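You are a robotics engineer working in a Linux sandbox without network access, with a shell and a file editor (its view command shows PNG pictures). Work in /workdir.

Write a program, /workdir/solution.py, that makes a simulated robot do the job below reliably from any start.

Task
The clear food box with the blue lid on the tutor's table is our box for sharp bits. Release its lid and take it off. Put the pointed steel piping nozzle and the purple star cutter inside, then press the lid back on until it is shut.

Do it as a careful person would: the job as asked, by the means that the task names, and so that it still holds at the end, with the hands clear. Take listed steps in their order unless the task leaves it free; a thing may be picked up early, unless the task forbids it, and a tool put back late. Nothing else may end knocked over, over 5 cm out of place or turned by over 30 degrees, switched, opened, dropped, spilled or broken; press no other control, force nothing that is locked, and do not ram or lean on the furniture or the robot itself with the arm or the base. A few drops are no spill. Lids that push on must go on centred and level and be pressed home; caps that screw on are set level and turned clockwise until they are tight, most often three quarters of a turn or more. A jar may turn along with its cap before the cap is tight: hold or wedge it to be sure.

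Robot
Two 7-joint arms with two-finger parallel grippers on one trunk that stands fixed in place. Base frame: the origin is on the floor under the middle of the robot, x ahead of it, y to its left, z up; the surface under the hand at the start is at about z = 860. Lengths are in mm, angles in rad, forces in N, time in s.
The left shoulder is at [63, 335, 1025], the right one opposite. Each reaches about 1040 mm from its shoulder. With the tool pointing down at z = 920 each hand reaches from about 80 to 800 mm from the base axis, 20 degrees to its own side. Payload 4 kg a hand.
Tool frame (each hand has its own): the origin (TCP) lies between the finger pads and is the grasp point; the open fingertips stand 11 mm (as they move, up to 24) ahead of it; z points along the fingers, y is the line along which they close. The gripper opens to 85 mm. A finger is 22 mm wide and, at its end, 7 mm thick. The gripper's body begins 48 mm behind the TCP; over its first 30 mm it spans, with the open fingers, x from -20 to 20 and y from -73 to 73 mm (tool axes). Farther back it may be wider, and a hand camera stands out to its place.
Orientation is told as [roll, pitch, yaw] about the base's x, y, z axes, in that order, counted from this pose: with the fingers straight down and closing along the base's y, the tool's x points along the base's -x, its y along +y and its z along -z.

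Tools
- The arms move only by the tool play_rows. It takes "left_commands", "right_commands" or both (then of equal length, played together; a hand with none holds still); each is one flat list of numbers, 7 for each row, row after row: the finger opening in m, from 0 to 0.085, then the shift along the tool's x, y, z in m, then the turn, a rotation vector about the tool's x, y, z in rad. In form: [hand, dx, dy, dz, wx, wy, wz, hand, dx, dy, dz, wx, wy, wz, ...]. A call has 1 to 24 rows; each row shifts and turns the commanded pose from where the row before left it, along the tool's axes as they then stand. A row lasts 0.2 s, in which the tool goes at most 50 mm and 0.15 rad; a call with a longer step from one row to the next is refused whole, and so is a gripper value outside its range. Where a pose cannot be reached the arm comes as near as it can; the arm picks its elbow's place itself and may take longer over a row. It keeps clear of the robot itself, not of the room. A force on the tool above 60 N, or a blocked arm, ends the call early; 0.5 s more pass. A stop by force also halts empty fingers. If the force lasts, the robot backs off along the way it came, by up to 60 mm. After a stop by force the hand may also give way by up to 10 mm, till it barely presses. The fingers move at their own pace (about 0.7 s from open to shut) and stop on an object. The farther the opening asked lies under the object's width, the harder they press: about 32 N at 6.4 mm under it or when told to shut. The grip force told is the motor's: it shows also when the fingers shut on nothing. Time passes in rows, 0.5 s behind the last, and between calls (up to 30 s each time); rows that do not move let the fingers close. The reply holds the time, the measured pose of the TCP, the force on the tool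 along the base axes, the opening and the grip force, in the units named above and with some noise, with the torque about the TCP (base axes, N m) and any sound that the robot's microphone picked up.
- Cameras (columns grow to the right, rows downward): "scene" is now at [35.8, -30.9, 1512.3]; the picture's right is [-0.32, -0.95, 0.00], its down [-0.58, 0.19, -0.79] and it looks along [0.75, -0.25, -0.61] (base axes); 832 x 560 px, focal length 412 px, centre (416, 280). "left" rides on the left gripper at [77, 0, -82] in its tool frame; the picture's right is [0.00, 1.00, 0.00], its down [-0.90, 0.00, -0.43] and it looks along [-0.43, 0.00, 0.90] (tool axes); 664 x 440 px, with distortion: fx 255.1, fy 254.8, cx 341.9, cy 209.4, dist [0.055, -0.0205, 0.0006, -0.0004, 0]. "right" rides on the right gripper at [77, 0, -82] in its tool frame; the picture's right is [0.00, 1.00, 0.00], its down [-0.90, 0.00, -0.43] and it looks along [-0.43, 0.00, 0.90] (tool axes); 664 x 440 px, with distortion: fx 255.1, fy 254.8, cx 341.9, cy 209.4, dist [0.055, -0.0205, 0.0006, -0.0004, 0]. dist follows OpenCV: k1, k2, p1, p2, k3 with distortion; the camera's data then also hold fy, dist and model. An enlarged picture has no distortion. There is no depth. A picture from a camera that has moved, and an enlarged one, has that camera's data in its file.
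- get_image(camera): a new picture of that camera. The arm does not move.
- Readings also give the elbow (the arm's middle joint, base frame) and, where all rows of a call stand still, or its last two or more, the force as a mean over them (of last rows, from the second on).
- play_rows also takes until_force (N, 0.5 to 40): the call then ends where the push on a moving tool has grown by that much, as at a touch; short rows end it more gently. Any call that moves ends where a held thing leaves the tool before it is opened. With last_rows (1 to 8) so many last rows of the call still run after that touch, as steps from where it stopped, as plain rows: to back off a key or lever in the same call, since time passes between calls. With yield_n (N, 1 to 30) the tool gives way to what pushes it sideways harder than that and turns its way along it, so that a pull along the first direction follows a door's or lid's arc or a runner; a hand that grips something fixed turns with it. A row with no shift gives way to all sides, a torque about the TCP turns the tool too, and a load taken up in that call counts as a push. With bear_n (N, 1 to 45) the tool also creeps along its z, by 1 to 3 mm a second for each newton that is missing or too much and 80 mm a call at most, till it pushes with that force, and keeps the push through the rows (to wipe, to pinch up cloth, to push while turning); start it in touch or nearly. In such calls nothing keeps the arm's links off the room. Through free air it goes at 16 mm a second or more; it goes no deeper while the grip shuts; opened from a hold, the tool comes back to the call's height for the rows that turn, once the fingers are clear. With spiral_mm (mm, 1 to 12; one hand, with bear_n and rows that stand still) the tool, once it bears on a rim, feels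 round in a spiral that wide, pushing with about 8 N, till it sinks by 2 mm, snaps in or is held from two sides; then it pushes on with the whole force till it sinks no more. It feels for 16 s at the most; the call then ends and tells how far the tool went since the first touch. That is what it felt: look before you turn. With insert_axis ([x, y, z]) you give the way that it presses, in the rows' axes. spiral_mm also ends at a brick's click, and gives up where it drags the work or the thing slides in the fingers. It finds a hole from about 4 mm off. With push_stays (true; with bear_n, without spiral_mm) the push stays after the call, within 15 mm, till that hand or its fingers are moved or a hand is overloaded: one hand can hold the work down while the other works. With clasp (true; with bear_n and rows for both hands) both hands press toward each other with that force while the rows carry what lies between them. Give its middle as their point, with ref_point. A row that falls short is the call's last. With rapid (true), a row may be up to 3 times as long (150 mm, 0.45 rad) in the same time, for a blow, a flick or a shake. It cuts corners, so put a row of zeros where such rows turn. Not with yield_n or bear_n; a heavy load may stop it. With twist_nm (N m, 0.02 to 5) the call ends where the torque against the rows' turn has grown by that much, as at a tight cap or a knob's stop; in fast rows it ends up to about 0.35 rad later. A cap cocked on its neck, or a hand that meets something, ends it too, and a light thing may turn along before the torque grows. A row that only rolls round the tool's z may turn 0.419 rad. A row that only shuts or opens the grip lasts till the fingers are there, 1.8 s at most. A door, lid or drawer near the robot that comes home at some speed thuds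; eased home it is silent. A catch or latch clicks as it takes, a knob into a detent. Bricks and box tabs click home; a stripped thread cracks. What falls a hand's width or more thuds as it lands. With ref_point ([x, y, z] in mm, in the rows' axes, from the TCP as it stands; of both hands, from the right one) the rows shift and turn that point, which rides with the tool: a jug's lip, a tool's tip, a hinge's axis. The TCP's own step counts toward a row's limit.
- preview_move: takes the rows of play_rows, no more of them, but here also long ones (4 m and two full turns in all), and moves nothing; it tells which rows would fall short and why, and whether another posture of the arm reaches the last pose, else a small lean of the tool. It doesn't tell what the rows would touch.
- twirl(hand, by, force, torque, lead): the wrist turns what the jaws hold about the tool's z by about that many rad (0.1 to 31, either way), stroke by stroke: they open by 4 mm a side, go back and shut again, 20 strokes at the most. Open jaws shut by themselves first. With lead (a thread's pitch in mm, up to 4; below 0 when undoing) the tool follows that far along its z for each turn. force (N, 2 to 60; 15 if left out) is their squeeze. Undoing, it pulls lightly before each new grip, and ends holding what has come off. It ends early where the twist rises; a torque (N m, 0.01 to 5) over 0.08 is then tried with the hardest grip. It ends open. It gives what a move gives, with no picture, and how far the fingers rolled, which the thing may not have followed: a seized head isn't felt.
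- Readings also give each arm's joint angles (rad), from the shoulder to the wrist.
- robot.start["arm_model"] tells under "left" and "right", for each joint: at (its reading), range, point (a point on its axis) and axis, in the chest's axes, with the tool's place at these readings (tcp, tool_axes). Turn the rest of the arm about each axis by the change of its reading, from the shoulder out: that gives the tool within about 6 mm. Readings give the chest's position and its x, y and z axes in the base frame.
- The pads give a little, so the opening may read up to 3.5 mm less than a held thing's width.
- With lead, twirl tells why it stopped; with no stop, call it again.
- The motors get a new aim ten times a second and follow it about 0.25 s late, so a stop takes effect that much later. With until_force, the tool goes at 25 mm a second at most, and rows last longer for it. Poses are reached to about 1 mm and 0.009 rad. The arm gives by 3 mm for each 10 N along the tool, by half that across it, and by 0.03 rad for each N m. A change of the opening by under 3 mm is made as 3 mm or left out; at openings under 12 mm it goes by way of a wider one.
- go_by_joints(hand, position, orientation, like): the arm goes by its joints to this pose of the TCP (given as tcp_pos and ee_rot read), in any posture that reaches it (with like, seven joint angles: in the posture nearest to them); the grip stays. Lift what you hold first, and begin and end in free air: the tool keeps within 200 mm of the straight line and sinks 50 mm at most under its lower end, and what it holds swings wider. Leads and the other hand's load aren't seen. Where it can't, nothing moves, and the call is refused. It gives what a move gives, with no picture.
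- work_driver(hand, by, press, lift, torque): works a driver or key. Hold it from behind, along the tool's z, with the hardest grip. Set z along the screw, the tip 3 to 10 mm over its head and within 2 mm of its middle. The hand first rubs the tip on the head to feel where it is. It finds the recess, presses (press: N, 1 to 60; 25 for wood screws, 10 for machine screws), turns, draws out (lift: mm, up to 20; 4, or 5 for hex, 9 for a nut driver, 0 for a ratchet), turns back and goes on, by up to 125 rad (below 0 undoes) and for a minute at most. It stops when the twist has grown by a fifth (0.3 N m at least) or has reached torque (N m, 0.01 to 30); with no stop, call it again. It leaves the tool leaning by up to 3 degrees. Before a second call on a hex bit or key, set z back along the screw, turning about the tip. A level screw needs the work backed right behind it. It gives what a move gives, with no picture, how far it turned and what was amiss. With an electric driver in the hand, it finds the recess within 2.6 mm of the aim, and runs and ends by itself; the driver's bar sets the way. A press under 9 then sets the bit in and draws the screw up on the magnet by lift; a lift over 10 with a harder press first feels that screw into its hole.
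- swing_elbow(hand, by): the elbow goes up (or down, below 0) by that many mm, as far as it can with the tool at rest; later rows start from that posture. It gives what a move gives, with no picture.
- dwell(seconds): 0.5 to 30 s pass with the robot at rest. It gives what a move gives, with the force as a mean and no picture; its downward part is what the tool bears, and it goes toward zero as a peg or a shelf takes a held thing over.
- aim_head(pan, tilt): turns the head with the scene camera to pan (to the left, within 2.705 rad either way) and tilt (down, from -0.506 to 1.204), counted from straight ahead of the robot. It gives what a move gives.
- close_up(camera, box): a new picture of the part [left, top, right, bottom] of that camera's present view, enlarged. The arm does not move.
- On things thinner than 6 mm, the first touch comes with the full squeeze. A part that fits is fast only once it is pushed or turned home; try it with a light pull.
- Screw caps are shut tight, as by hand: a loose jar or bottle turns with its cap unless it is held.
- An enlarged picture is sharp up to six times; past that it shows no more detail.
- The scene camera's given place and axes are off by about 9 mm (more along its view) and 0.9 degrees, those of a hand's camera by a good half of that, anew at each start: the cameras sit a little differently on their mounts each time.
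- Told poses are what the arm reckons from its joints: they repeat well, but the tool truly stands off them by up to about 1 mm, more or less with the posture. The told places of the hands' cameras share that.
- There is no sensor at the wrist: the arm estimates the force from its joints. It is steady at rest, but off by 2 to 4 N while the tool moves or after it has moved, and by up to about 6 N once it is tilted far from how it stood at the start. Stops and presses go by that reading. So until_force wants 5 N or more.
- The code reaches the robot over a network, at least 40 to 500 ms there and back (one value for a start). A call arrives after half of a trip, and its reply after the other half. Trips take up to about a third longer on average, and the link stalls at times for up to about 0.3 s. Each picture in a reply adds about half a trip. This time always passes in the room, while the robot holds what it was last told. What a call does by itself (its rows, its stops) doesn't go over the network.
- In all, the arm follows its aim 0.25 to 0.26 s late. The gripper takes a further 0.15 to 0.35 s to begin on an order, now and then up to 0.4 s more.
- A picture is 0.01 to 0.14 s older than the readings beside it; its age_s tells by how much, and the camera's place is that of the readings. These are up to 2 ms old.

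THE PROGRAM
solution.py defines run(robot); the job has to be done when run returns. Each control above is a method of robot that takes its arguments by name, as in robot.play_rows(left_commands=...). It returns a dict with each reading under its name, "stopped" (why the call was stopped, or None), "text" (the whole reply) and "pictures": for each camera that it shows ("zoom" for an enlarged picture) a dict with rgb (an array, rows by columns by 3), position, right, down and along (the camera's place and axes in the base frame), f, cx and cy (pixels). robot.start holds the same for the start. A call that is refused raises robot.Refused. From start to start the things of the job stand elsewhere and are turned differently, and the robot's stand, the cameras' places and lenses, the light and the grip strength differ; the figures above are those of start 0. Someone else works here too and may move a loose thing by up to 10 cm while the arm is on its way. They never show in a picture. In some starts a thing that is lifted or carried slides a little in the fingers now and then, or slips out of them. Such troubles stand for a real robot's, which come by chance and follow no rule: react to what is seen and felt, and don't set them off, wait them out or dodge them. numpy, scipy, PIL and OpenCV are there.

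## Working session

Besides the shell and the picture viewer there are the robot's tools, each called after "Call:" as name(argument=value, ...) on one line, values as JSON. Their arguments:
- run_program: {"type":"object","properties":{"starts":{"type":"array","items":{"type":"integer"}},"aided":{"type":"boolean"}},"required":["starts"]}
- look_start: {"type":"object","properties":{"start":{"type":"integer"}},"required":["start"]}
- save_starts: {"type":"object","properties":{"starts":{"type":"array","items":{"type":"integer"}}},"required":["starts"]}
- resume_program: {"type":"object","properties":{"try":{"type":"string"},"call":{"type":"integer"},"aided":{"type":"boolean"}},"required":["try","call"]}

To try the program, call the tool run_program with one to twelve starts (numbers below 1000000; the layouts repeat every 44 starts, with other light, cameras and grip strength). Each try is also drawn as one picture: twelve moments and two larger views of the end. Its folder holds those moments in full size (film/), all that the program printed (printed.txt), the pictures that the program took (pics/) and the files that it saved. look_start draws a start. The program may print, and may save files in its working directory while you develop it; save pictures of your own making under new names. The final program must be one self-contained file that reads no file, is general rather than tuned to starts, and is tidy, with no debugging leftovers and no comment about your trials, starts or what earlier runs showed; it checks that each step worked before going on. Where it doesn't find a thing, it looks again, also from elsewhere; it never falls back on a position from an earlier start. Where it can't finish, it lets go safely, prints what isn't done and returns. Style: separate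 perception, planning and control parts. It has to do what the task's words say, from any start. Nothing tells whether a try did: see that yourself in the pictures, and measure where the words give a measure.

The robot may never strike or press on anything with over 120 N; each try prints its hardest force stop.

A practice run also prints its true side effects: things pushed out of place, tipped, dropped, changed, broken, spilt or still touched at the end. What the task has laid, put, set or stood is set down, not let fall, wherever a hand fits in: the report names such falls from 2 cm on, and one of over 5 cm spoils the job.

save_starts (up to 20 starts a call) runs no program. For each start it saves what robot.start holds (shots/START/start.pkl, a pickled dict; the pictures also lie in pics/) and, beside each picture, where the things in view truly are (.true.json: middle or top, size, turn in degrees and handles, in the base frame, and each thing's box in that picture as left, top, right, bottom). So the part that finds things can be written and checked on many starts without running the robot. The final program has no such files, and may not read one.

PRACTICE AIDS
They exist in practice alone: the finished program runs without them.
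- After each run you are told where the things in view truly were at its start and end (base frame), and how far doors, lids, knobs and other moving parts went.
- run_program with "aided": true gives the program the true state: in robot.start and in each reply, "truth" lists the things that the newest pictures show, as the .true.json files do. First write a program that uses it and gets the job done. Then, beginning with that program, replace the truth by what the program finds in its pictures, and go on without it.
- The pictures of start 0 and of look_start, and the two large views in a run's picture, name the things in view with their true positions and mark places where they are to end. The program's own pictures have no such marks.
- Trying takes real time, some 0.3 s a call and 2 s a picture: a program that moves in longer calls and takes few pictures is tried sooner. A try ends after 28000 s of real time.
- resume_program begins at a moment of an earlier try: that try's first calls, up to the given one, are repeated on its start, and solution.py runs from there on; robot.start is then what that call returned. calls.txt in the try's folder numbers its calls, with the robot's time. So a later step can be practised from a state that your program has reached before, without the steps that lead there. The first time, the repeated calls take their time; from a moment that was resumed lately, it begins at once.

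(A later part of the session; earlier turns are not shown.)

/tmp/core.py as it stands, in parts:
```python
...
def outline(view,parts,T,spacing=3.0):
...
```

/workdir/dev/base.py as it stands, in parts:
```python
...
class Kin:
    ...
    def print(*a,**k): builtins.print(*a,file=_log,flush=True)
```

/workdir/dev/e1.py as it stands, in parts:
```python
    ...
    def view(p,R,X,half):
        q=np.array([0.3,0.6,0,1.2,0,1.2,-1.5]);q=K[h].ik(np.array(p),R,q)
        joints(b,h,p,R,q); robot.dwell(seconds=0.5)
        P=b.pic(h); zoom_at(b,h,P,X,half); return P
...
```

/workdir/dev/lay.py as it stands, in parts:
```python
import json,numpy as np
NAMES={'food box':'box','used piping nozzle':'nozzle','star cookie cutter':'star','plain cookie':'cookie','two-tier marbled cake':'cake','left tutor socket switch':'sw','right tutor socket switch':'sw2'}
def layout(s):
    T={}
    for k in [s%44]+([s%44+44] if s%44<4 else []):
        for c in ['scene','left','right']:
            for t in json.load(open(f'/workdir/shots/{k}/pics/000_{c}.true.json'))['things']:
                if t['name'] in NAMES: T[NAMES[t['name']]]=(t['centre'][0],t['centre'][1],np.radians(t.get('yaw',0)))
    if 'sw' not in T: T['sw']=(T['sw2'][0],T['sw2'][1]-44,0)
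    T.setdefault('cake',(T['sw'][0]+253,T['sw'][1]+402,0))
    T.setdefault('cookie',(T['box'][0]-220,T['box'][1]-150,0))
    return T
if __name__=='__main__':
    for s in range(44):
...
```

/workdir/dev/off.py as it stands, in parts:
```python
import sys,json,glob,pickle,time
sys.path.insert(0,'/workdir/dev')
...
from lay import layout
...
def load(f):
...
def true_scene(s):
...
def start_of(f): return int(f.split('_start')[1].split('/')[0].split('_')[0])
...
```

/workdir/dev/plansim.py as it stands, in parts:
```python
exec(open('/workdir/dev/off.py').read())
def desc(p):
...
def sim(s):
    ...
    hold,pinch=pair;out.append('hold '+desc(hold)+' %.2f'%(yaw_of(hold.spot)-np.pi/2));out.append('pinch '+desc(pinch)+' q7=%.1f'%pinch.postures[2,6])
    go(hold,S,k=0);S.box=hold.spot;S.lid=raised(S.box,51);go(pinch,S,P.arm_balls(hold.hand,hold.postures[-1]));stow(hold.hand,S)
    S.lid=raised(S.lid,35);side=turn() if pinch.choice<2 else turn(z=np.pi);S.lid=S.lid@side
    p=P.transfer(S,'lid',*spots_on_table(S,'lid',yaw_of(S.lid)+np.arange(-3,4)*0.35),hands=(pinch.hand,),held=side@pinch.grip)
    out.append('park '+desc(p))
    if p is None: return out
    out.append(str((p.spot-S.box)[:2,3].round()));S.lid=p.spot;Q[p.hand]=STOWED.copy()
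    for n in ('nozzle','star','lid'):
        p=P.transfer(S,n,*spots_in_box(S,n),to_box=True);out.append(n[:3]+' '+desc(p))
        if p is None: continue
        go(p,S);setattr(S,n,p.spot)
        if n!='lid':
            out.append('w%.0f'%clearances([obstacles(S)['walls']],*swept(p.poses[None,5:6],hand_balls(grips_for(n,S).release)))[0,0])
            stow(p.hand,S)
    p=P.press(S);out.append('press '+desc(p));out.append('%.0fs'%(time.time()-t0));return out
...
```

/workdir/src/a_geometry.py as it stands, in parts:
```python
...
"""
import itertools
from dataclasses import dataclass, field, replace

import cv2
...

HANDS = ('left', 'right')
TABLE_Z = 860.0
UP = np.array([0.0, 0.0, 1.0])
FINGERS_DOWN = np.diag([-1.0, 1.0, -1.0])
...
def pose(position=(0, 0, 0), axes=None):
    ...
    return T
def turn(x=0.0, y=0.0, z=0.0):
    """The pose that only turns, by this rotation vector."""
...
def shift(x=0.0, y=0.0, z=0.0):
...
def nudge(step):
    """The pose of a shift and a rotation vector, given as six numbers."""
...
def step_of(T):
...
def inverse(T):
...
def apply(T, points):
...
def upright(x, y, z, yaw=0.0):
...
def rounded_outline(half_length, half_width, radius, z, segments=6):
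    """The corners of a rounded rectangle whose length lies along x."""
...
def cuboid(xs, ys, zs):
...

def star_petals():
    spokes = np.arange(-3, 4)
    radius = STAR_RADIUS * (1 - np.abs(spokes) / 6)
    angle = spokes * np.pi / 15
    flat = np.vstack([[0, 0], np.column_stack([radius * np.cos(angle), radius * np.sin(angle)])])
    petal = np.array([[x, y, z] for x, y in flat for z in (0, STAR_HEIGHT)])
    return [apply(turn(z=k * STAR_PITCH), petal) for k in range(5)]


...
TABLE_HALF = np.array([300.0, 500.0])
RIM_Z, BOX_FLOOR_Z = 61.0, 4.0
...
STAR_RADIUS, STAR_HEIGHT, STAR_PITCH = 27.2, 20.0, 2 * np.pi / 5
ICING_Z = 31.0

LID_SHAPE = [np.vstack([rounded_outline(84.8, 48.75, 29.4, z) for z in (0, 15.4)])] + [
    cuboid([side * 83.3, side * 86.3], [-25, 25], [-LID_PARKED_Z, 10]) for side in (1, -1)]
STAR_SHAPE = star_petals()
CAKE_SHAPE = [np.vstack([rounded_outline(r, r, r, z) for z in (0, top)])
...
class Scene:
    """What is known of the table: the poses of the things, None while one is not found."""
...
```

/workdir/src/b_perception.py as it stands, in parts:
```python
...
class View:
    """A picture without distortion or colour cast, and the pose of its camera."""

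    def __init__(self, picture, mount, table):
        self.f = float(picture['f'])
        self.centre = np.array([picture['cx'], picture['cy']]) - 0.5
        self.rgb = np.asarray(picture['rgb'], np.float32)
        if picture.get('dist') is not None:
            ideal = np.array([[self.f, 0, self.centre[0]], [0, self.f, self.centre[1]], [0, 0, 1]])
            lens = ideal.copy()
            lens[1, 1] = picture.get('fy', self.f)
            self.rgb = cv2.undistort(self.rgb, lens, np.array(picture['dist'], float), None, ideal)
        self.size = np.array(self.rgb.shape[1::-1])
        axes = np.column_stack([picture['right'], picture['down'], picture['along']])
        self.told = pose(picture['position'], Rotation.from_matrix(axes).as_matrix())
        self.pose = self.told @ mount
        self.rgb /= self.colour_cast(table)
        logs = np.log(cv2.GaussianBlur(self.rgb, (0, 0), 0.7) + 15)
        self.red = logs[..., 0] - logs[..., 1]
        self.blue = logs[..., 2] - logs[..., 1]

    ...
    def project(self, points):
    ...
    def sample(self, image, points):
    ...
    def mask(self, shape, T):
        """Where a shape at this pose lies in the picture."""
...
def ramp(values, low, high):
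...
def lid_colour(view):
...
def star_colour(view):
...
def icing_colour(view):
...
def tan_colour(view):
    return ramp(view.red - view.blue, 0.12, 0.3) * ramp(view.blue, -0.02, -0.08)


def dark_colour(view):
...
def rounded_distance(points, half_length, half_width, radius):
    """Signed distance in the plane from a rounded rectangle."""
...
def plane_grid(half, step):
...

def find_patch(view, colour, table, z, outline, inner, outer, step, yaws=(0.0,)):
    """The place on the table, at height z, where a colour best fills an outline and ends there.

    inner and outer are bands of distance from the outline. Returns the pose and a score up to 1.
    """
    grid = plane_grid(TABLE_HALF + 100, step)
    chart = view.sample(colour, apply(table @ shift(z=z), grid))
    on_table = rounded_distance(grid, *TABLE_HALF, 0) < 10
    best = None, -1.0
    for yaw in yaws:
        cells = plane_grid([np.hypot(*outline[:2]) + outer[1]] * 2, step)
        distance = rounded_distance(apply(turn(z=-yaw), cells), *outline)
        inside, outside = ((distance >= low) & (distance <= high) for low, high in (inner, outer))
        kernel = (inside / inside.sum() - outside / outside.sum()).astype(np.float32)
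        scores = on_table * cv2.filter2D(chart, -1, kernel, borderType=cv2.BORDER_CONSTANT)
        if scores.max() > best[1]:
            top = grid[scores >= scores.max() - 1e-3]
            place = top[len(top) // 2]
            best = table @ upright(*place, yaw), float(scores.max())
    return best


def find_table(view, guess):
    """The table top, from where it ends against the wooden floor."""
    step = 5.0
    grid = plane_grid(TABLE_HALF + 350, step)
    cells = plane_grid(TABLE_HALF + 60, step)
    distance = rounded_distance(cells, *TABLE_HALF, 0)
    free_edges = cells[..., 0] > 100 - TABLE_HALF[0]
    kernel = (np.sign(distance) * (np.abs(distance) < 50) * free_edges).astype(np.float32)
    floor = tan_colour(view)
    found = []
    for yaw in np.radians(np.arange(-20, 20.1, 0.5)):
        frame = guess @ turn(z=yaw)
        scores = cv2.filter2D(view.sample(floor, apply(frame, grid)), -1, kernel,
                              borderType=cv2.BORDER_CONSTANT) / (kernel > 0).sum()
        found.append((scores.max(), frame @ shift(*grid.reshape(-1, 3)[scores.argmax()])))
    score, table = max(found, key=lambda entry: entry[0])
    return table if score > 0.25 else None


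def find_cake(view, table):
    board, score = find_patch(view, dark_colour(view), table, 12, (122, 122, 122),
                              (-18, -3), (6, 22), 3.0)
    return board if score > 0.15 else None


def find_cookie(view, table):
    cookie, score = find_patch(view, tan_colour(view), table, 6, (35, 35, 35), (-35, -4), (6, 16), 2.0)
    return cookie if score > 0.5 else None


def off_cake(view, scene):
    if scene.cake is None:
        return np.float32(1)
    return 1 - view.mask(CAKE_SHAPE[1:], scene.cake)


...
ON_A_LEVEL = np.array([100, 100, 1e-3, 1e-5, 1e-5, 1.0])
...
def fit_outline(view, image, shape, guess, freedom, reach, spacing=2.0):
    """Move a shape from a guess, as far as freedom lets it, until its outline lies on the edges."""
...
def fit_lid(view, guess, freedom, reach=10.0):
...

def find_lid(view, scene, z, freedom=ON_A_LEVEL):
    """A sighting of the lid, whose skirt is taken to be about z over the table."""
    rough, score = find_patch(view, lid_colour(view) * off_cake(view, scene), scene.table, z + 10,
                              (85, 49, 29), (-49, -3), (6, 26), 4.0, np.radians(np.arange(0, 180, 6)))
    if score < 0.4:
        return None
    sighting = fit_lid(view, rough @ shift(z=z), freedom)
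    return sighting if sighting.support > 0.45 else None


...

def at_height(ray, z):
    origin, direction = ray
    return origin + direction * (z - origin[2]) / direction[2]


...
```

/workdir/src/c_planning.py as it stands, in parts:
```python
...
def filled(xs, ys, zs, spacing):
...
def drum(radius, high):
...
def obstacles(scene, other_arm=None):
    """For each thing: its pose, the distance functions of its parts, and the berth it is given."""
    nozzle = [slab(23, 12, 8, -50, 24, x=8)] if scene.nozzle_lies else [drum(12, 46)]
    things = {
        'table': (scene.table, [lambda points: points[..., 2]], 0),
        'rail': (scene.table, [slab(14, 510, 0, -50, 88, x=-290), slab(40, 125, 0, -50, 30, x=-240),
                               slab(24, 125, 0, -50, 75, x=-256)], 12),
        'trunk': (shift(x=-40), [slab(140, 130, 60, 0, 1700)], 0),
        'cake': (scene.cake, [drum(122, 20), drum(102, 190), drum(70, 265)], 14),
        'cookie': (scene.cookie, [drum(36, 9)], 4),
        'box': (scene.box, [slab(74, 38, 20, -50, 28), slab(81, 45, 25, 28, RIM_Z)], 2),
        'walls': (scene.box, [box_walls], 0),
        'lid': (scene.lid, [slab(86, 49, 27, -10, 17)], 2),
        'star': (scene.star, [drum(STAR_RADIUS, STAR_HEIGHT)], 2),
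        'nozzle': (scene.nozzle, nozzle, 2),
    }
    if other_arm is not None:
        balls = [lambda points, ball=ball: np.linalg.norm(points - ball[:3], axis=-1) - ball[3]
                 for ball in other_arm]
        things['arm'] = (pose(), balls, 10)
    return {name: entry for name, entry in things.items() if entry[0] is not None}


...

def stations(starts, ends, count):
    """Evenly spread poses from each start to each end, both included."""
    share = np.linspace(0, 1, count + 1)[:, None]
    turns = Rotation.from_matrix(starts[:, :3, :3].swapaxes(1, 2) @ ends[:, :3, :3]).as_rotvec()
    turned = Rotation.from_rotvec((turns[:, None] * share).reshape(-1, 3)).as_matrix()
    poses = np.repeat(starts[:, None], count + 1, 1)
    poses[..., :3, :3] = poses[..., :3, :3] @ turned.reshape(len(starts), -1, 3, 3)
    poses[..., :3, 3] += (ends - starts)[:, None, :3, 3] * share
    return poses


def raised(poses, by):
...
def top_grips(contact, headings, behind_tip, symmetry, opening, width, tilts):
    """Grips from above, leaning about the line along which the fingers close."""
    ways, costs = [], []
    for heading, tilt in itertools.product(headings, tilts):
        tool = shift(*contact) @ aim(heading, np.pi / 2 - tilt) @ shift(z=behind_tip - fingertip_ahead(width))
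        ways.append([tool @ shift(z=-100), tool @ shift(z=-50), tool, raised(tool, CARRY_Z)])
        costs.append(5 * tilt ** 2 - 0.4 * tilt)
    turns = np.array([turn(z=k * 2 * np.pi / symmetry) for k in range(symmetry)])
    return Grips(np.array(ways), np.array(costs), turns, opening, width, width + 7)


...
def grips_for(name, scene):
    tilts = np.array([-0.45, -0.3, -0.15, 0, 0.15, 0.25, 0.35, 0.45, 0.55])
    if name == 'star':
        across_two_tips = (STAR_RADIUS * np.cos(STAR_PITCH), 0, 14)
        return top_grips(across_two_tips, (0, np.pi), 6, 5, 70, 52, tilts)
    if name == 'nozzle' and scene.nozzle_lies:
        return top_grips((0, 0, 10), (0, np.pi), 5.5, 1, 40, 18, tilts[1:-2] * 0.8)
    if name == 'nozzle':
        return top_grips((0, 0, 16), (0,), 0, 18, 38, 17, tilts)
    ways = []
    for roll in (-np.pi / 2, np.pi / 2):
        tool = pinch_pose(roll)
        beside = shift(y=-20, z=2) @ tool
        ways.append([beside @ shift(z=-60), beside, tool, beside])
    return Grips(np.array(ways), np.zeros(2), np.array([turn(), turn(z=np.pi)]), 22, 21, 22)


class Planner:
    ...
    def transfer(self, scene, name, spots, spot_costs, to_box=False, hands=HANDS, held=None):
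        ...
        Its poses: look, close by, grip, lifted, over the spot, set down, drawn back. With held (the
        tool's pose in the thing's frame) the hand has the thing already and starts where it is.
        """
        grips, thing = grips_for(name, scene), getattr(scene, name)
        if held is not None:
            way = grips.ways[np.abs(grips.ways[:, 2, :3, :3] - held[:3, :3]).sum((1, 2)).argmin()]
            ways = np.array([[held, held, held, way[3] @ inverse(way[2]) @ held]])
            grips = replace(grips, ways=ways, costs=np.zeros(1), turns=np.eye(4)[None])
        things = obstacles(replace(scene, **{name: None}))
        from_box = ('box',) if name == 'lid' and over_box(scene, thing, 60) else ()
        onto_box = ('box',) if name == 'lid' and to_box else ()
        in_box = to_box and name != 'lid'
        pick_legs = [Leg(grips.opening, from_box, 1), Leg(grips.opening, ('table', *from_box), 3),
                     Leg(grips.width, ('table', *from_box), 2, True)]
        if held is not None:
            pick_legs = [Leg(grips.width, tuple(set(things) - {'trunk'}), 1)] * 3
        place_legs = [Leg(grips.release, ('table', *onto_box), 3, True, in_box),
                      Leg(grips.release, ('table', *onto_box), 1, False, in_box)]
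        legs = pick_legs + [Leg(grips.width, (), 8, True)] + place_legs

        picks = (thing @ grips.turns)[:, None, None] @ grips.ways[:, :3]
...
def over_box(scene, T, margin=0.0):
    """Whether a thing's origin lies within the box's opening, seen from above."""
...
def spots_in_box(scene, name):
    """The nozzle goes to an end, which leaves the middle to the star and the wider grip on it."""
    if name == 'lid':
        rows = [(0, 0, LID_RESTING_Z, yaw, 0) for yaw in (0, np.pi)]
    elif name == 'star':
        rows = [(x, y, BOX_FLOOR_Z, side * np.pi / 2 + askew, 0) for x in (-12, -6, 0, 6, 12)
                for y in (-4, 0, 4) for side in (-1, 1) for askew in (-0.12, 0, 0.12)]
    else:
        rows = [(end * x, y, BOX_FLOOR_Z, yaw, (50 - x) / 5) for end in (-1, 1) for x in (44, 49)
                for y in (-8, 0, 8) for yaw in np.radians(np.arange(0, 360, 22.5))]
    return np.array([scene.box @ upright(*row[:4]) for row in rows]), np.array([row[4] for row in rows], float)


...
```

View /tmp/m.png

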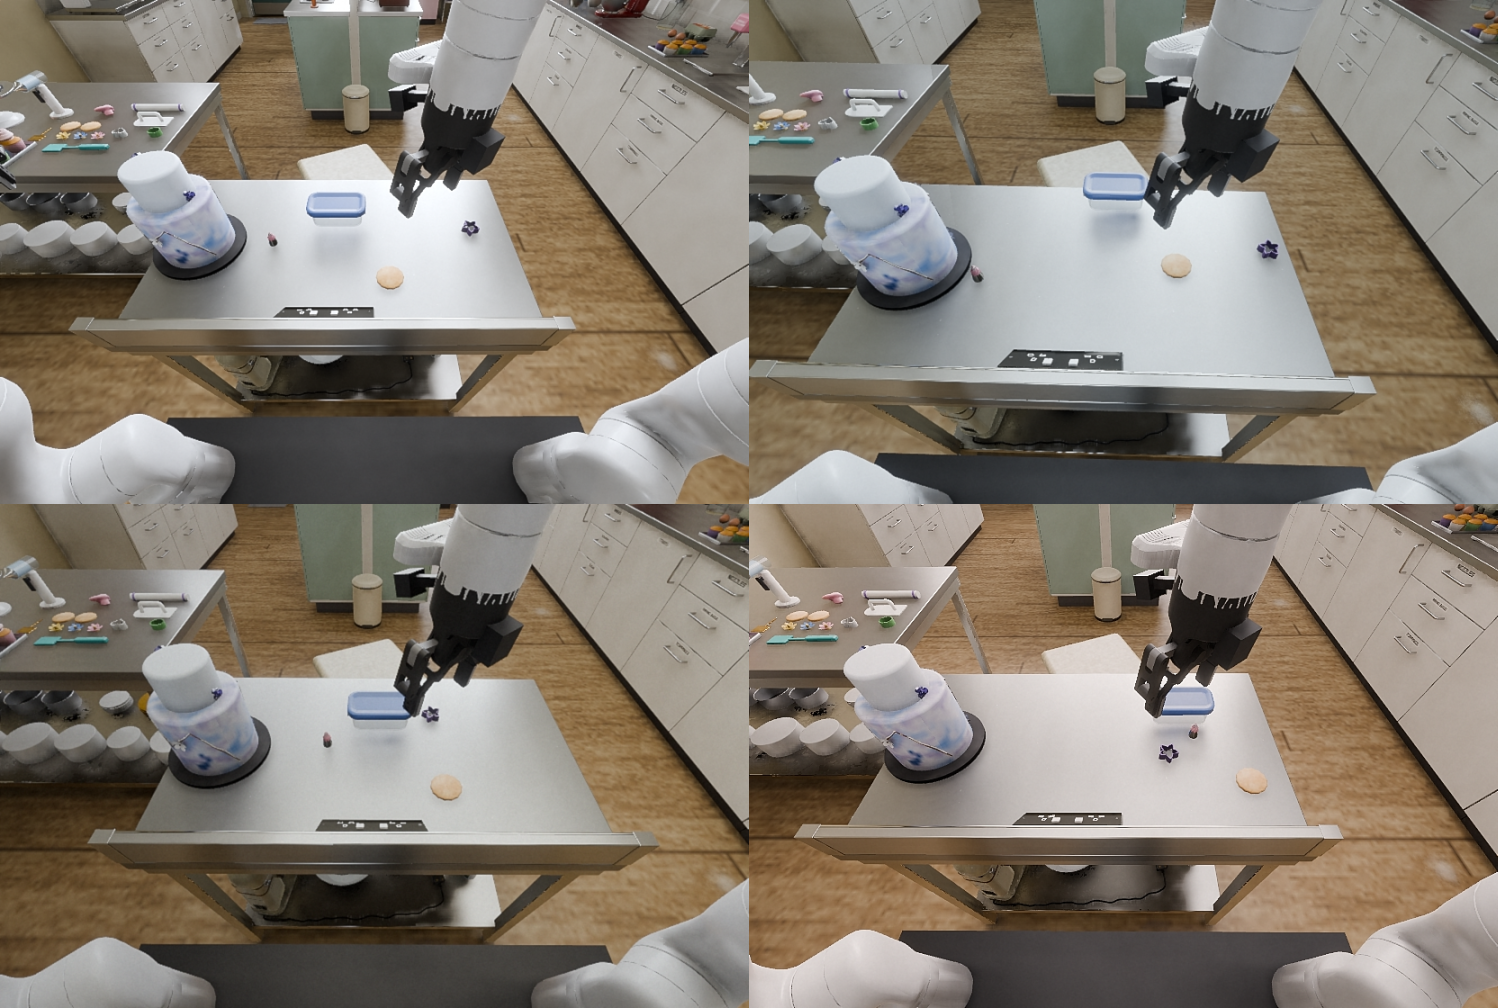

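```bash
cd /workdir; cp -r src /tmp/src_old; python - <<'E'
import re
s=open('src/b_perception.py').read()
s=s.replace('''    def __init__(self, picture, mount, table):
        self.f = float(picture['f'])
''','''    def __init__(self, camera, picture, mount, table):
        self.camera = camera
        self.f = float(picture['f'])
''')
s=s.replace('''    return ramp(view.red - view.blue, 0.12, 0.3) * ramp(view.blue, -0.02, -0.08)
''','''    return ramp(view.red - view.blue, 0.07, 0.2) * ramp(view.blue, -0.02, -0.06)
''')
a=s.index('def find_patch(');b=s.index('def find_table(')
s=s[:a]+'''def patch_scores(view, colour, table, z, outline, bands, step, yaw=0.0):
    """For each place on the table, how well a colour fills an outline at height z and ends there.

    bands are two ranges of distance from the outline: the one to be filled and the one to be free.
    """
    grid = plane_grid(TABLE_HALF + 100, step)
    chart = view.sample(colour, apply(table @ shift(z=z), grid))
    cells = plane_grid([np.hypot(*outline[:2]) + bands[1][1]] * 2, step)
    distance = rounded_distance(apply(turn(z=-yaw), cells), *outline)
    inside, outside = ((distance >= low) & (distance <= high) for low, high in bands)
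    kernel = (inside / inside.sum() - outside / outside.sum()).astype(np.float32)
    on_table = rounded_distance(grid, *TABLE_HALF, 0) < 25 - 0.8 * outline[1]
    return on_table * cv2.filter2D(chart, -1, kernel, borderType=cv2.BORDER_CONSTANT)


def peaks(scores, table, step, least, count=1):
    """The best few places that score at least so much, as poses on the table."""
    grid = plane_grid(TABLE_HALF + 100, step)
    places = []
    while len(places) < count and scores.max() >= least:
        top = grid[scores >= scores.max() - 1e-3]
        place = top[len(top) // 2]
        places.append(table @ shift(*place))
        scores = np.where(np.linalg.norm(grid - place, axis=-1) < 50, 0, scores)
    return places


'''+s[b:]
s=s.replace("    floor = tan_colour(view)\n","    floor = ramp(view.red - view.blue, 0.12, 0.3)\n")
a=s.index('def find_cake(');b=s.index('def off_cake(')
s=s[:a]+'''def find_cake(view, table):
    """The cake, by its black board and the bluish tier on it."""
    board = patch_scores(view, dark_colour(view), table, 12, (122,) * 3, [(-18, -3), (6, 22)], 3.0)
    bluish = ramp(view.blue - view.red, 0.03, 0.1)
    tier = patch_scores(view, bluish, table, 70, (95,) * 3, [(-95, -10), (100, 110)], 3.0)
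    return next(iter(peaks(board * ramp(tier, 0, 0.3), table, 3.0, 0.1)), None)


def find_cookie(view, table):
    scores = patch_scores(view, tan_colour(view), table, 6, (35,) * 3, [(-35, -4), (6, 16)], 2.0)
    return next(iter(peaks(scores, table, 2.0, 0.45)), None)


'''+s[b:]
a=s.index('def find_lid(');b=s.index('def at_height(')
s=s[:a]+'''def spot_lid(view, scene, z):
    """Roughly where the lid is, if its skirt is about z over the table."""
    blue = lid_colour(view) * off_cake(view, scene)
    yaws = np.radians(np.arange(0, 180, 6))
    scores = [patch_scores(view, blue, scene.table, z + 10, (85, 49, 29), [(-49, -3), (6, 26)], 4.0, yaw)
              for yaw in yaws]
    best = np.argmax(np.max(scores, (1, 2)))
    places = peaks(scores[best], scene.table, 4.0, 0.3)
    return places[0] @ upright(0, 0, z, yaws[best]) if places else None


def spot_rim(view, guess, reach, swing):
    """Roughly where the open box is: its flange is lighter than the wall inside it."""
    grid, cells = plane_grid([reach + 90] * 2, 1.0), plane_grid([90, 90], 1.0)
    chart = view.sample(np.log(view.rgb.mean(-1) + 15), apply(guess @ shift(z=RIM_Z), grid))
    slopes = np.array(np.gradient(cv2.GaussianBlur(chart, (0, 0), 1.0)))
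    slopes /= np.linalg.norm(slopes, axis=0) + 0.004
    best = 0.0, None
    for yaw in np.arange(-swing, swing + 0.01, 0.02):
        distance = rounded_distance(apply(turn(z=-yaw), cells), *OPENING)
        line = np.maximum(1 - np.abs(distance), 0)
        kernels = (np.array(np.gradient(distance)) * line / line.sum()).astype(np.float32)
        scores = sum(cv2.matchTemplate(slope, kernel, cv2.TM_CCORR) for slope, kernel in zip(slopes, kernels))
        if scores.max() > best[0]:
            x, y = np.array(np.unravel_index(scores.argmax(), scores.shape)) - int(reach)
            best = scores.max(), guess @ upright(x, y, 0, yaw)
    return best[1] if best[0] > 0.2 else None


def fit_rim(view, guess):
    darkness = -400 * np.log(cv2.GaussianBlur(view.rgb.mean(-1), (0, 0), 1.0) + 15)
    return fit_outline(view, darkness, OPENING_SHAPE, guess, ON_A_LEVEL, 1.5)


def spot_stars(view, scene, least, count=1):
    """The places that look most like the star."""
    purple = star_colour(view) * off_cake(view, scene)
    scores = patch_scores(view, purple, scene.table, STAR_HEIGHT / 2, (27,) * 3, [(-27, -2), (10, 22)], 2.0)
    return peaks(scores, scene.table, 2.0, least, count)


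def fit_star(view, rough):
    purple = 100 * np.clip(view.blue, 0, 0.35)
    fits = [fit_outline(view, purple, STAR_SHAPE, rough @ turn(z=k * STAR_PITCH / 4), ON_A_LEVEL, 6.0, 1.5)
            for k in range(4)]
    return max(fits, key=lambda sighting: sighting.support)


def spot_icings(view, scene, least, count=1):
    """The rays to what looks most like the pink icing on the nozzle."""
    pink = icing_colour(view) * off_cake(view, scene)
    scores = patch_scores(view, pink, scene.table, 22, (8,) * 3, [(-8, 0), (14, 24)], 2.0)
    rays = []
    for place in peaks(scores, scene.table, 2.0, least, count):
        moments = cv2.moments(pink * view.mask([cuboid([-18, 18], [-18, 18], [8, 36])], place))
        rays.append(view.ray(np.array([moments['m10'], moments['m01']]) / moments['m00']))
    return rays


def lying_nozzle(view, icing):
    """The pose of a nozzle on its side: the steel cone runs from the icing where the picture is busy."""
    grey = np.log(view.rgb.mean(-1) + 15)
    scale = view.f / np.linalg.norm(view.pose[:3, 3] - icing)
    busy = np.abs(grey - cv2.GaussianBlur(grey, (0, 0), 4 * scale)) * (1 - icing_colour(view))
    cone = filled((-14, 4), (-8, 8), (10, 10), 1.0)
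    poses = [upright(*icing[:2], TABLE_Z, yaw) @ shift(x=-LYING_ICING_X)
             for yaw in np.radians(np.arange(0, 360, 4))]
    scores = np.array([view.sample(busy, apply(T, cone)[None]).mean() for T in poses])
    weights = np.maximum(scores - 0.7 * scores.max(), 0) * [T[:3, 0] @ poses[scores.argmax()][:3, 0] > 0.6
                                                            for T in poses]
    x, y, _ = weights @ np.array(poses)[:, :3, 0]
    return upright(*icing[:2], TABLE_Z, np.arctan2(y, x)) @ shift(x=-LYING_ICING_X)


'''+s[b:]
s+='''


class Eyes:
    """Takes pictures and finds the things in them: roughly in a wide one, then in an enlarged one."""

    def __init__(self, body, scene):
        self.body, self.scene = body, scene
        self.mounts = {camera: np.eye(4) for camera in ('scene', *HANDS)}

    def look(self, camera):
        picture = self.body.call('get_image', camera=camera)['pictures'][camera]
        return View(camera, picture, self.mounts[camera], self.scene.table)

    def enlarge(self, view, T, half_sizes):
        """A close-up of a block around a pose."""
        pixels = view.project(apply(T, cuboid(*[(-half, half) for half in half_sizes])))
        low, high = pixels.min(0), pixels.max(0)
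        half = view.size * np.clip(((high - low) / view.size).max() / 2, 1 / 12, 1 / 2)
        middle = np.clip((low + high) / 2, half, view.size - half)
        box = [int(round(edge)) for edge in (*(middle - half), *(middle + half))]
        picture = self.body.call('close_up', camera=view.camera, box=box)['pictures']['zoom']
        return View(view.camera, picture, self.mounts[view.camera], self.scene.table)

    def lid(self, view, z, freedom):
        """A sighting of the lid, whose skirt is about z over the table, or None."""
        rough = spot_lid(view, self.scene, z)
        if rough is None:
            return None
        near = self.enlarge(view, raised(rough, 5), (105, 65, 15))
        sighting = fit_lid(near, fit_lid(near, rough, freedom).pose, freedom, 3.0)
        return sighting if sighting.support > 0.4 else None

    def box(self, view, guess, reach, swing):
        """The pose of the open box, within reach and swing of a guess, or None."""
        near = self.enlarge(view, raised(guess, RIM_Z), (86 + reach, 50 + reach + 60 * swing, 0))
        rough = spot_rim(near, guess, reach, swing)
        if rough is None:
            return None
        if reach > 30:
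            return self.box(view, rough, 6, 0.06)
        sighting = fit_rim(near, rough)
        return sighting.pose if sighting.support > 0.3 else None

    def star(self, view, z):
        """The pose of the star, which stands z over the table, or None."""
        for rough in spot_stars(view, self.scene, 0.03, 3):
            near = self.enlarge(view, raised(rough, STAR_HEIGHT / 2), (45, 45, 10))
            for place in spot_stars(near, self.scene, 0.15):
                sighting = fit_star(near, raised(place, z))
                if sighting.support > 0.35:
                    return sighting.pose
        return None

    def icing(self, view):
        """A close-up of the nozzle and the ray to its icing, or None."""
        for rough in spot_icings(view, self.scene, 0.05, 3):
            near = self.enlarge(view, pose(at_height(rough, TABLE_Z + 22)), (42, 42, 10))
            for ray in spot_icings(near, self.scene, 0.35):
                return near, ray
        return None
'''
open('src/b_perception.py','w').write(s)

g=open('src/a_geometry.py').read()
p=open('src/c_planning.py').read()
def cut(src,name):
    m=re.search(r'def '+name+r'\(.*?\n\n\n',src,re.S);return src[:m.start()]+src[m.end():],m.group(0)
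moved=''
for n in ('filled','stations','raised'):
    p,t=cut(p,n);moved+=t
g=g.replace('def star_petals():',moved+'def star_petals():')
g=g.replace("ICING_Z = 31.0\n","ICING_Z, LYING_ICING_X, LYING_ICING_Z = 31.0, 17.0, 8.0\nOPENING = (74.8, 38.8, 19.4)\n")
g=g.replace("STAR_SHAPE = star_petals()","OPENING_SHAPE = [rounded_outline(*OPENING, RIM_Z)]\nSTAR_SHAPE = star_petals()")
g=g.replace("import itertools\n","import itertools\nimport re\n")
g=g.replace("HANDS = ('left', 'right')\n","HANDS = ('left', 'right')\nSHARP_BITS = ('nozzle', 'star')\n")
open('src/a_geometry.py','w').write(g)

p=p.replace('''        rows = [(end * x, y, BOX_FLOOR_Z, yaw, (50 - x) / 5) for end in (-1, 1) for x in (44, 49)
                for y in (-8, 0, 8) for yaw in np.radians(np.arange(0, 360, 22.5))]''','''        rows = [(end * x, y, BOX_FLOOR_Z, quarter * np.pi / 2 + askew, abs(50 - x) / 8) for end in (-1, 1)
                for x in (30, 36, 41, 46, 50) for y in (-14, 0, 14) for quarter in range(4)
                for askew in (-0.35, 0, 0.35)]''')
p=p.replace('''        things = obstacles(replace(scene, **{name: None}))
        from_box''','''        things = obstacles(replace(scene, **{name: None}))
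        if name == 'lid':
            things = {other: entry for other, entry in things.items()
                      if other not in SHARP_BITS or not over_box(scene, entry[0])}
        from_box''')
p=p.replace("else [drum(12, 46)]","else [drum(12, 8), drum(10, 44)]")
open('src/c_planning.py','w').write(p)
o=open('dev/off.py').read()
open('dev/off.py','w').write(o)
E
sed -i "s/View(load(f),np.eye/View('scene',load(f),np.eye/" /tmp/t.py
cat > /tmp/t.py <<'E'
exec(open('/workdir/dev/off.py').read())
for f in sorted(glob.glob('/workdir/runs/018*/pics/006_scene.png')):
    s=start_of(f);S=true_scene(s);t0=time.time()
    v=View('scene',load(f),np.eye(4),upright(570,0,860))
    tb=find_table(v,upright(570,0,860));sc=Scene(table=tb);sc.cake=find_cake(v,tb);ck=find_cookie(v,tb)
    L=spot_lid(v,sc,51);st=spot_stars(v,sc,0.03,3);ray=spot_icings(v,sc,0.05,3)
    e=lambda T,U: None if T is None else (T[:2,3]-U[:2,3]).round()
    print(s,'tb',e(tb,S.table),'cake',e(sc.cake,S.cake),'ck',e(ck,S.cookie),'lid',e(L,S.lid),'star',[e(x,S.star) for x in st],'noz',[(at_height(r,891)-S.nozzle[:3,3])[:2].round() for r in ray],round(time.time()-t0,1))
M=nudge([1.576,-4.611,-1.304,0.011,0.006,-0.004]);S=true_scene(6)
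for n in ('044_zoom','046_right','047_zoom','050_right','051_zoom','054_right','055_zoom'):
    t0=time.time();v=View('x',load('/workdir/runs/015_start6/pics/'+n),M if n>'045' else np.eye(4),S.table)
    r=spot_rim(v,S.box@upright(40,-30,0,0.2),110,0.6);f=r is not None and fit_rim(v,r)
    print(n,r is not None and step_of(inverse(S.box)@r)[[0,1,5]],f and (step_of(inverse(S.box)@f.pose)[[0,1,5]]*[1,1,100],f.support),time.time()-t0)
E
python /tmp/t.py | sed 's/array//g'; timeout 500 python dev/plansim.py 2 5 16 17 18 36 41 42 43 0 6
```

```text
44 tb [-5.  5.] cake [-14.  -5.] ck [-9. -1.] lid [-10.   3.] star [([-7.,  1.])] noz [([-10.,  -2.])] 1.1
45 tb [-25.  10.] cake [-22. -15.] ck [-16.   1.] lid [-22.  -1.] star [([-11.,   4.])] noz [([-33.,  -6.])] 1.1
46 tb [10.  5.] cake [-14.  -2.] ck [-5.  1.] lid [1. 5.] star [([2., 2.])] noz [([-4.,  1.])] 1.1
47 tb [1. 0.] cake [ -8. -16.] ck [-16.  -2.] lid [-14.  -8.] star [([-8., -4.])] noz [([-8., -8.]), ([-258., -377.])] 1.1
48 tb [ 6. 26.] cake [ 1. 11.] ck [-17.  22.] lid [-12.  14.] star [([-14.,  18.])] noz [([-17.,  15.])] 1.0
49 tb [22.  9.] cake [5. 6.] ck [0. 7.] lid [ 4. 27.] star [([16.,  3.])] noz [([9., 6.]), ([  25., -203.])] 1.1
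53 tb [ 5. -0.] cake [-20.   1.] ck [-12.   3.] lid [-7. 15.] star [([-6.,  5.])] noz [([-14.,   6.])] 1.1
56 tb [ 3. 19.] cake [-13.  -1.] ck [10. 19.] lid [ 1. 16.] star [([16., 20.])] noz [] 1.1
60 tb [6. 6.] cake [-2. -1.] ck [-6.  3.] lid [ 5. 11.] star [([-1.,  7.]), ([142.,  22.])] noz [([-2.,  2.])] 1.1
63 tb [ 31. -10.] cake [ 1. -2.] ck [ 4. -6.] lid [ 12. -16.] star [([13., -1.])] noz [([10., -2.])] 1.2
80 tb [-36.   8.] cake [-27. -17.] ck [-41.  -1.] lid [-44. -14.] star [([-45.,   7.])] noz [([-25., -12.])] 1.2
87 tb [10.  5.] cake [-5.  7.] ck [-7.  5.] lid [11. 49.] star [([-0.,  3.])] noz [([0., 7.])] 1.2
044_zoom [ 2.6  23.64  0.  ] (([ 2.55, 22.9 ,  0.04]), np.float64(0.4238095238095238)) 0.29776787757873535
046_right [2.07 1.08 0.  ] (([ 0.97,  1.55, -0.27]), np.float64(0.5142857142857142)) 0.27112889289855957
047_zoom [-12.25   1.24   0.  ] (([-2.75,  1.99, -0.17]), np.float64(0.2523809523809524)) 0.26195693016052246
050_right [0.11 0.69 0.  ] (([-0.78,  1.59, -0.12]), np.float64(0.6333333333333333)) 0.28780150413513184
051_zoom [26.58  0.95  0.  ] (([25.82,  1.88, -0.16]), np.float64(0.20952380952380953)) 0.2751443386077881
054_right [-0.47 -1.47  0.  ] (([-0.71, -0.87, -0.37]), np.float64(0.5476190476190477)) 0.2722311019897461
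055_zoom [-0.47 -1.47  0.  ] (([-0.32, -0.79, -0.28]), np.float64(0.43333333333333335)) 0.28670477867126465
2 v L c0.4 dip1.15 <way 2> <stow 2> v R c0.4 dip1.15 hold R c0.3 dip0.45 -0.00 pinch L c0.6 dip0.60 q7=-1.1 <way 2> park L c1.7 dip0.60 [  35. -218.] noz L c2.4 dip1.57 <way 3> w4 <stow 2> sta R c6.3 dip1.22 w4 lid L c1.9 dip0.60 <way 2> press L c0.6 dip1.27 3s
5 v L c0.4 dip1.15 <way 2> <stow 2> v R c0.4 dip1.15 hold R c0.7 dip0.45 -0.00 pinch L c0.3 dip0.60 q7=-0.7 <way 2> park L c1.7 dip0.60 [  4. 210.] noz R c4.4 dip1.32 w3 sta R c9.4 dip1.42 w1 lid L c1.8 dip0.60 <way 3> press R c0.6 dip1.27 3s
16 v L c0.5 dip1.00 <way 2> <stow 2> v R c0.4 dip1.00 hold R c1.9 dip0.52 -0.10 pinch L c0.4 dip0.60 q7=-0.5 <way 2> park L c2.1 dip0.60 [-90. 245.] noz NONE sta R c4.1 dip1.12 w5 lid L c2.1 dip0.60 <way 2> press R c1.0 dip1.12 2s
17 v L c0.5 dip1.15 <way 2> <stow 2> v R c0.5 dip1.00 ASIDE nozzle L c0.9 dip1.42 <way 2> <stow 2> hold R c1.1 dip0.45 -0.10 pinch L c0.4 dip0.60 q7=-0.5 <way 2> park L c2.2 dip0.60 [-88. 245.] noz NONE sta R c6.2 dip1.02 w1 lid L c2.0 dip0.60 <way 3> press L c1.1 dip1.12 4s
18 v L c0.4 dip1.15 <way 2> <stow 2> v R c0.4 dip1.15 hold R c0.7 dip0.45 -0.00 pinch L c0.4 dip0.60 q7=-0.5 <way 2> park L c1.8 dip0.60 [-166.   70.] noz L c5.3 dip1.32 <way 3> w2 <stow 2> sta NONE lid L c2.4 dip0.60 <way 2> press R c0.6 dip1.27 2s
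36 v L c0.4 dip1.15 <way 2> <stow 2> v R c0.4 dip1.00 hold R c0.7 dip0.45 -0.00 pinch L c0.3 dip0.60 q7=-0.7 <way 2> park L c1.5 dip0.60 [-167.   35.] noz L c7.5 dip1.27 <way 3> w1 <stow 2> sta NONE lid L c1.8 dip0.60 <way 2> press L c1.0 dip1.12 2s
41 v L c0.4 dip1.15 <way 2> <stow 2> v R c0.4 dip1.15 hold R c0.3 dip0.45 -0.00 pinch L c1.6 dip0.60 q7=-1.0 <way 2> park L c1.9 dip0.60 [ -35. -233.] noz L c3.0 dip1.57 <way 2> w4 <stow 2> sta R c7.6 dip1.02 w1 lid L c1.9 dip0.60 <way 2> press L c0.6 dip1.27 3s
42 v L c0.4 dip1.15 <way 2> <stow 2> v R c0.4 dip1.15 hold R c0.4 dip0.45 -0.00 pinch L c0.3 dip0.60 q7=-0.6 <way 2> park L c1.6 dip0.60 [-17. 210.] noz R c4.9 dip1.42 w2 sta NONE lid L c1.8 dip0.60 <way 3> press R c0.7 dip1.27 3s
43 v L c0.6 dip1.00 <way 2> <stow 2> v R c0.4 dip1.00 hold R c2.5 dip0.52 -0.20 pinch L c0.4 dip0.60 q7=-0.2 <way 2> park L c1.5 dip0.60 [-183.    1.] noz NONE sta R c5.8 dip1.02 w1 lid R c1.8 dip0.60 press R c1.4 dip1.12 1s
0 v L c0.4 dip1.15 <way 2> <stow 2> v R c0.4 dip1.15 hold R c2.3 dip0.45 -0.20 pinch L c0.5 dip0.60 q7=-0.7 <way 3> park L c2.2 dip0.60 [ -80. -299.] noz R c3.6 dip1.42 w2 sta R c5.2 dip1.32 w6 lid L c2.0 dip0.60 <way 2> press R c0.6 dip1.27 4s
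6 v L c0.4 dip1.15 <way 2> <stow 2> v R c0.4 dip1.15 hold R c0.4 dip0.45 -0.00 pinch L c0.5 dip0.60 q7=-0.8 <way 2> park L c1.7 dip0.60 [  35. -223.] noz L c2.7 dip1.42 <way 2> w4 <stow 2> sta R c4.2 dip1.42 w7 lid L c1.8 dip0.60 <way 2> press L c0.5 dip1.42 3s
```

```bash
cd /workdir; python - <<'E'
p=open('src/c_planning.py').read()
p=p.replace("else [drum(12, 8), drum(10, 44)]","else [drum(12, 6), drum(10.5, 18), drum(8.5, 44)]")
p=p.replace("top_grips((0, 0, 16), (0,), 0, 18, 38, 17, tilts)","top_grips((0, 0, 22), (0,), 0, 18, 38, 15, tilts)")
p=p.replace("top_grips(across_two_tips, (0, np.pi), 6, 5, 70, 52, tilts)","top_grips(across_two_tips, (0, np.pi), 4.5, 5, 70, 52, tilts)")
p=p.replace("width, width + 7)","width, width + 6)")
p=p.replace("for x in (-12, -6, 0, 6, 12)\n","for x in (-16, -12, -7, 0, 7, 12, 16)\n")
p=p.replace("for y in (-4, 0, 4) for side","for y in (-5, 0, 5) for side")
open('src/c_planning.py','w').write(p)
E
sed -i "s/        p=P.transfer(S,n,\*spots_in_box(S,n),to_box=True);out.append(n\[:3\]+' '+desc(p))/        p=P.transfer(S,n,*spots_in_box(S,n),to_box=True);out.append(n[:3]+' '+desc(p)+(str((inverse(S.box)@p.spot)[:2,3].round()) if p else ''))/" dev/plansim.py
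(timeout 550 python dev/plansim.py $(seq 0 21) > /tmp/a.txt &  timeout 550 python dev/plansim.py $(seq 22 43) > /tmp/b.txt; wait); cat /tmp/a.txt /tmp/b.txt | sed -E 's/ v .* noz / noz /; s/<[a-z]* [0-9]>//g; s/ lid .*//; s/  */ /g'
```

```text
0 noz R c2.8 dip1.42[-46. 0.] w7 sta R c5.6 dip1.32[12. -5.] w3
1 noz L c3.6 dip1.22[-50. 0.] w6 sta R c4.6 dip1.32[7. 0.] w5
2 noz L c1.8 dip1.57[50. 0.] w8 sta R c5.2 dip1.22[-7. 0.] w3
3 noz R c3.3 dip1.22[50. 0.] w6 sta R c2.8 dip1.57[-16. 0.] w4
4 noz R c1.8 dip1.32[50. 0.] w7 sta R c2.4 dipnan[-16. -0.] w4
5 noz R c2.9 dip1.32[-41. 0.] w5 sta R c7.5 dip1.42[16. 0.] w0
6 noz L c1.8 dip1.32[-50. 0.] w7 sta R c3.5 dip1.42[7. 5.] w5
7 noz L c2.2 dip1.42[46. 0.] w7 sta R c4.2 dip1.42[-16. 0.] w0
8 noz L c1.6 dip1.57[50. 0.] w8 sta L c4.0 dip1.32[-7. 0.] w5 
9 noz R c2.2 dip1.32[50. 0.] w5 sta R c3.5 dip1.42[-7. 5.] w5
10 noz L c1.2 dip1.57[50. -0.] w8 sta R c3.1 dip1.57[-16. 0.] w4
11 noz L c2.0 dip1.32[-50. 0.] w5 sta R c5.7 dip1.22[ 7. -5.] w5
12 noz R c2.1 dip1.42[50. 0.] w9 sta R c2.4 dipnan[-16. 0.] w4
13 noz L c3.3 dip1.32[41. 0.] w5 sta R c5.7 dip1.42[-16. 0.] w0
14 noz L c1.8 dip1.57[50. 0.] w8 sta L c3.5 dip1.42[-7. 0.] w6 
15 noz L c2.9 dip1.32[41. 0.] w5 sta R c3.4 dip1.57[-16. -5.] w4
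16 noz R c4.9 dip1.22[-41. 0.] w2 sta NONE
17 noz L c4.8 dip1.22[46. 0.] w1 sta R c8.6 dip1.02[-7. -5.] w1
18 noz L c3.6 dip1.32[41. 0.] w5 sta R c4.9 dip1.42[-16. 0.] w0
19 noz R c2.5 dip1.42[-50. 0.] w6 sta R c2.7 dip1.57[16. 0.] w4
20 noz R c1.4 dip1.57[-50. 0.] w8 sta R c3.2 dip1.42[7. 0.] w6
21 noz R c1.2 dip1.42[50. 0.] w9 sta R c3.3 dip1.42[-7. 0.] w6
22 noz L c1.3 dip1.42[-50. 0.] w9 sta R c2.9 dipnan[16. 0.] w4
23 noz R c2.4 dip1.22[50. 0.] w6 sta R c2.3 dip1.57[-16. 0.] w4
24 noz L c1.5 dip1.57[50. 0.] w8 sta R c4.4 dip1.22[-7. 0.] w3
25 noz R c1.4 dip1.42[50. 0.] w9 sta R c2.4 dip1.57[-16. 0.] w4
26 noz L c1.3 dip1.57[50. 0.] w8 sta R c2.4 dip1.57[-16. 0.] w4
27 noz R c2.2 dip1.32[50. 0.] w7 sta R c2.6 dipnan[-16. 0.] w4
28 noz R c1.2 dip1.42[50. 0.] w9 sta R c3.4 dip1.42[-7. 0.] w6
29 noz L c2.2 dip1.32[-50. 0.] w7 sta R c3.4 dip1.42[7. 0.] w6
30 noz L c1.3 dip1.57[50. 0.] w8 sta R c2.5 dip1.57[-16. 0.] w4
31 noz R c1.2 dip1.42[50. 0.] w9 sta R c2.8 dip1.57[-16. 0.] w4
32 noz L c2.5 dip1.32[-50. 0.] w5 sta R c4.3 dip1.32[7. 0.] w5
33 noz R c1.1 dip1.42[50. 0.] w9 sta R c3.6 dip1.42[-7. 0.] w6
34 noz L c1.6 dip1.57[50. 0.] w8 sta R c3.6 dip1.42[-7. 5.] w5
35 noz R c1.2 dip1.42[50. 0.] w9 sta R c2.6 dip1.57[-16. 0.] w4
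36 noz L c5.4 dip1.27[46. 0.] w2 sta R c7.8 dip1.12[-7. -5.] w3
37 noz L c2.6 dip1.22[-50. 0.] w6 sta R c4.7 dip1.22[7. 0.] w3
38 noz R c2.1 dip1.42[-46. 0.] w7 sta R c4.3 dip1.42[16. 0.] w0
39 noz R c1.8 dip1.42[50. 0.] w9 sta R c2.4 dip1.57[-16. 0.] w4
40 noz R c1.3 dip1.42[50. 0.] w9 sta R c2.5 dip1.57[-16. 0.] w4
41 noz L c2.2 dip1.32[-50. 0.] w5 sta R c6.7 dip1.02[ 7. -5.] w1
42 noz R c3.1 dip1.32[-41. 0.] w5 sta R c9.5 dip1.42[12. 5.] w0
43 noz NONE sta R c5.3 dip1.02[0. 0.] w1/workdir/dev/plansim.py:4: RuntimeWarning: invalid value encountered in arcsin
  T=p.poses[min(2,len(p.poses)-1)];return '%s c%.1f dip%.2f'%(p.hand[0].upper(),p.cost,np.arcsin(-T[2,2]))
/workdir/dev/plansim.py:4: RuntimeWarning: invalid value encountered in arcsin
  T=p.poses[min(2,len(p.poses)-1)];return '%s c%.1f dip%.2f'%(p.hand[0].upper(),p.cost,np.arcsin(-T[2,2]))
```

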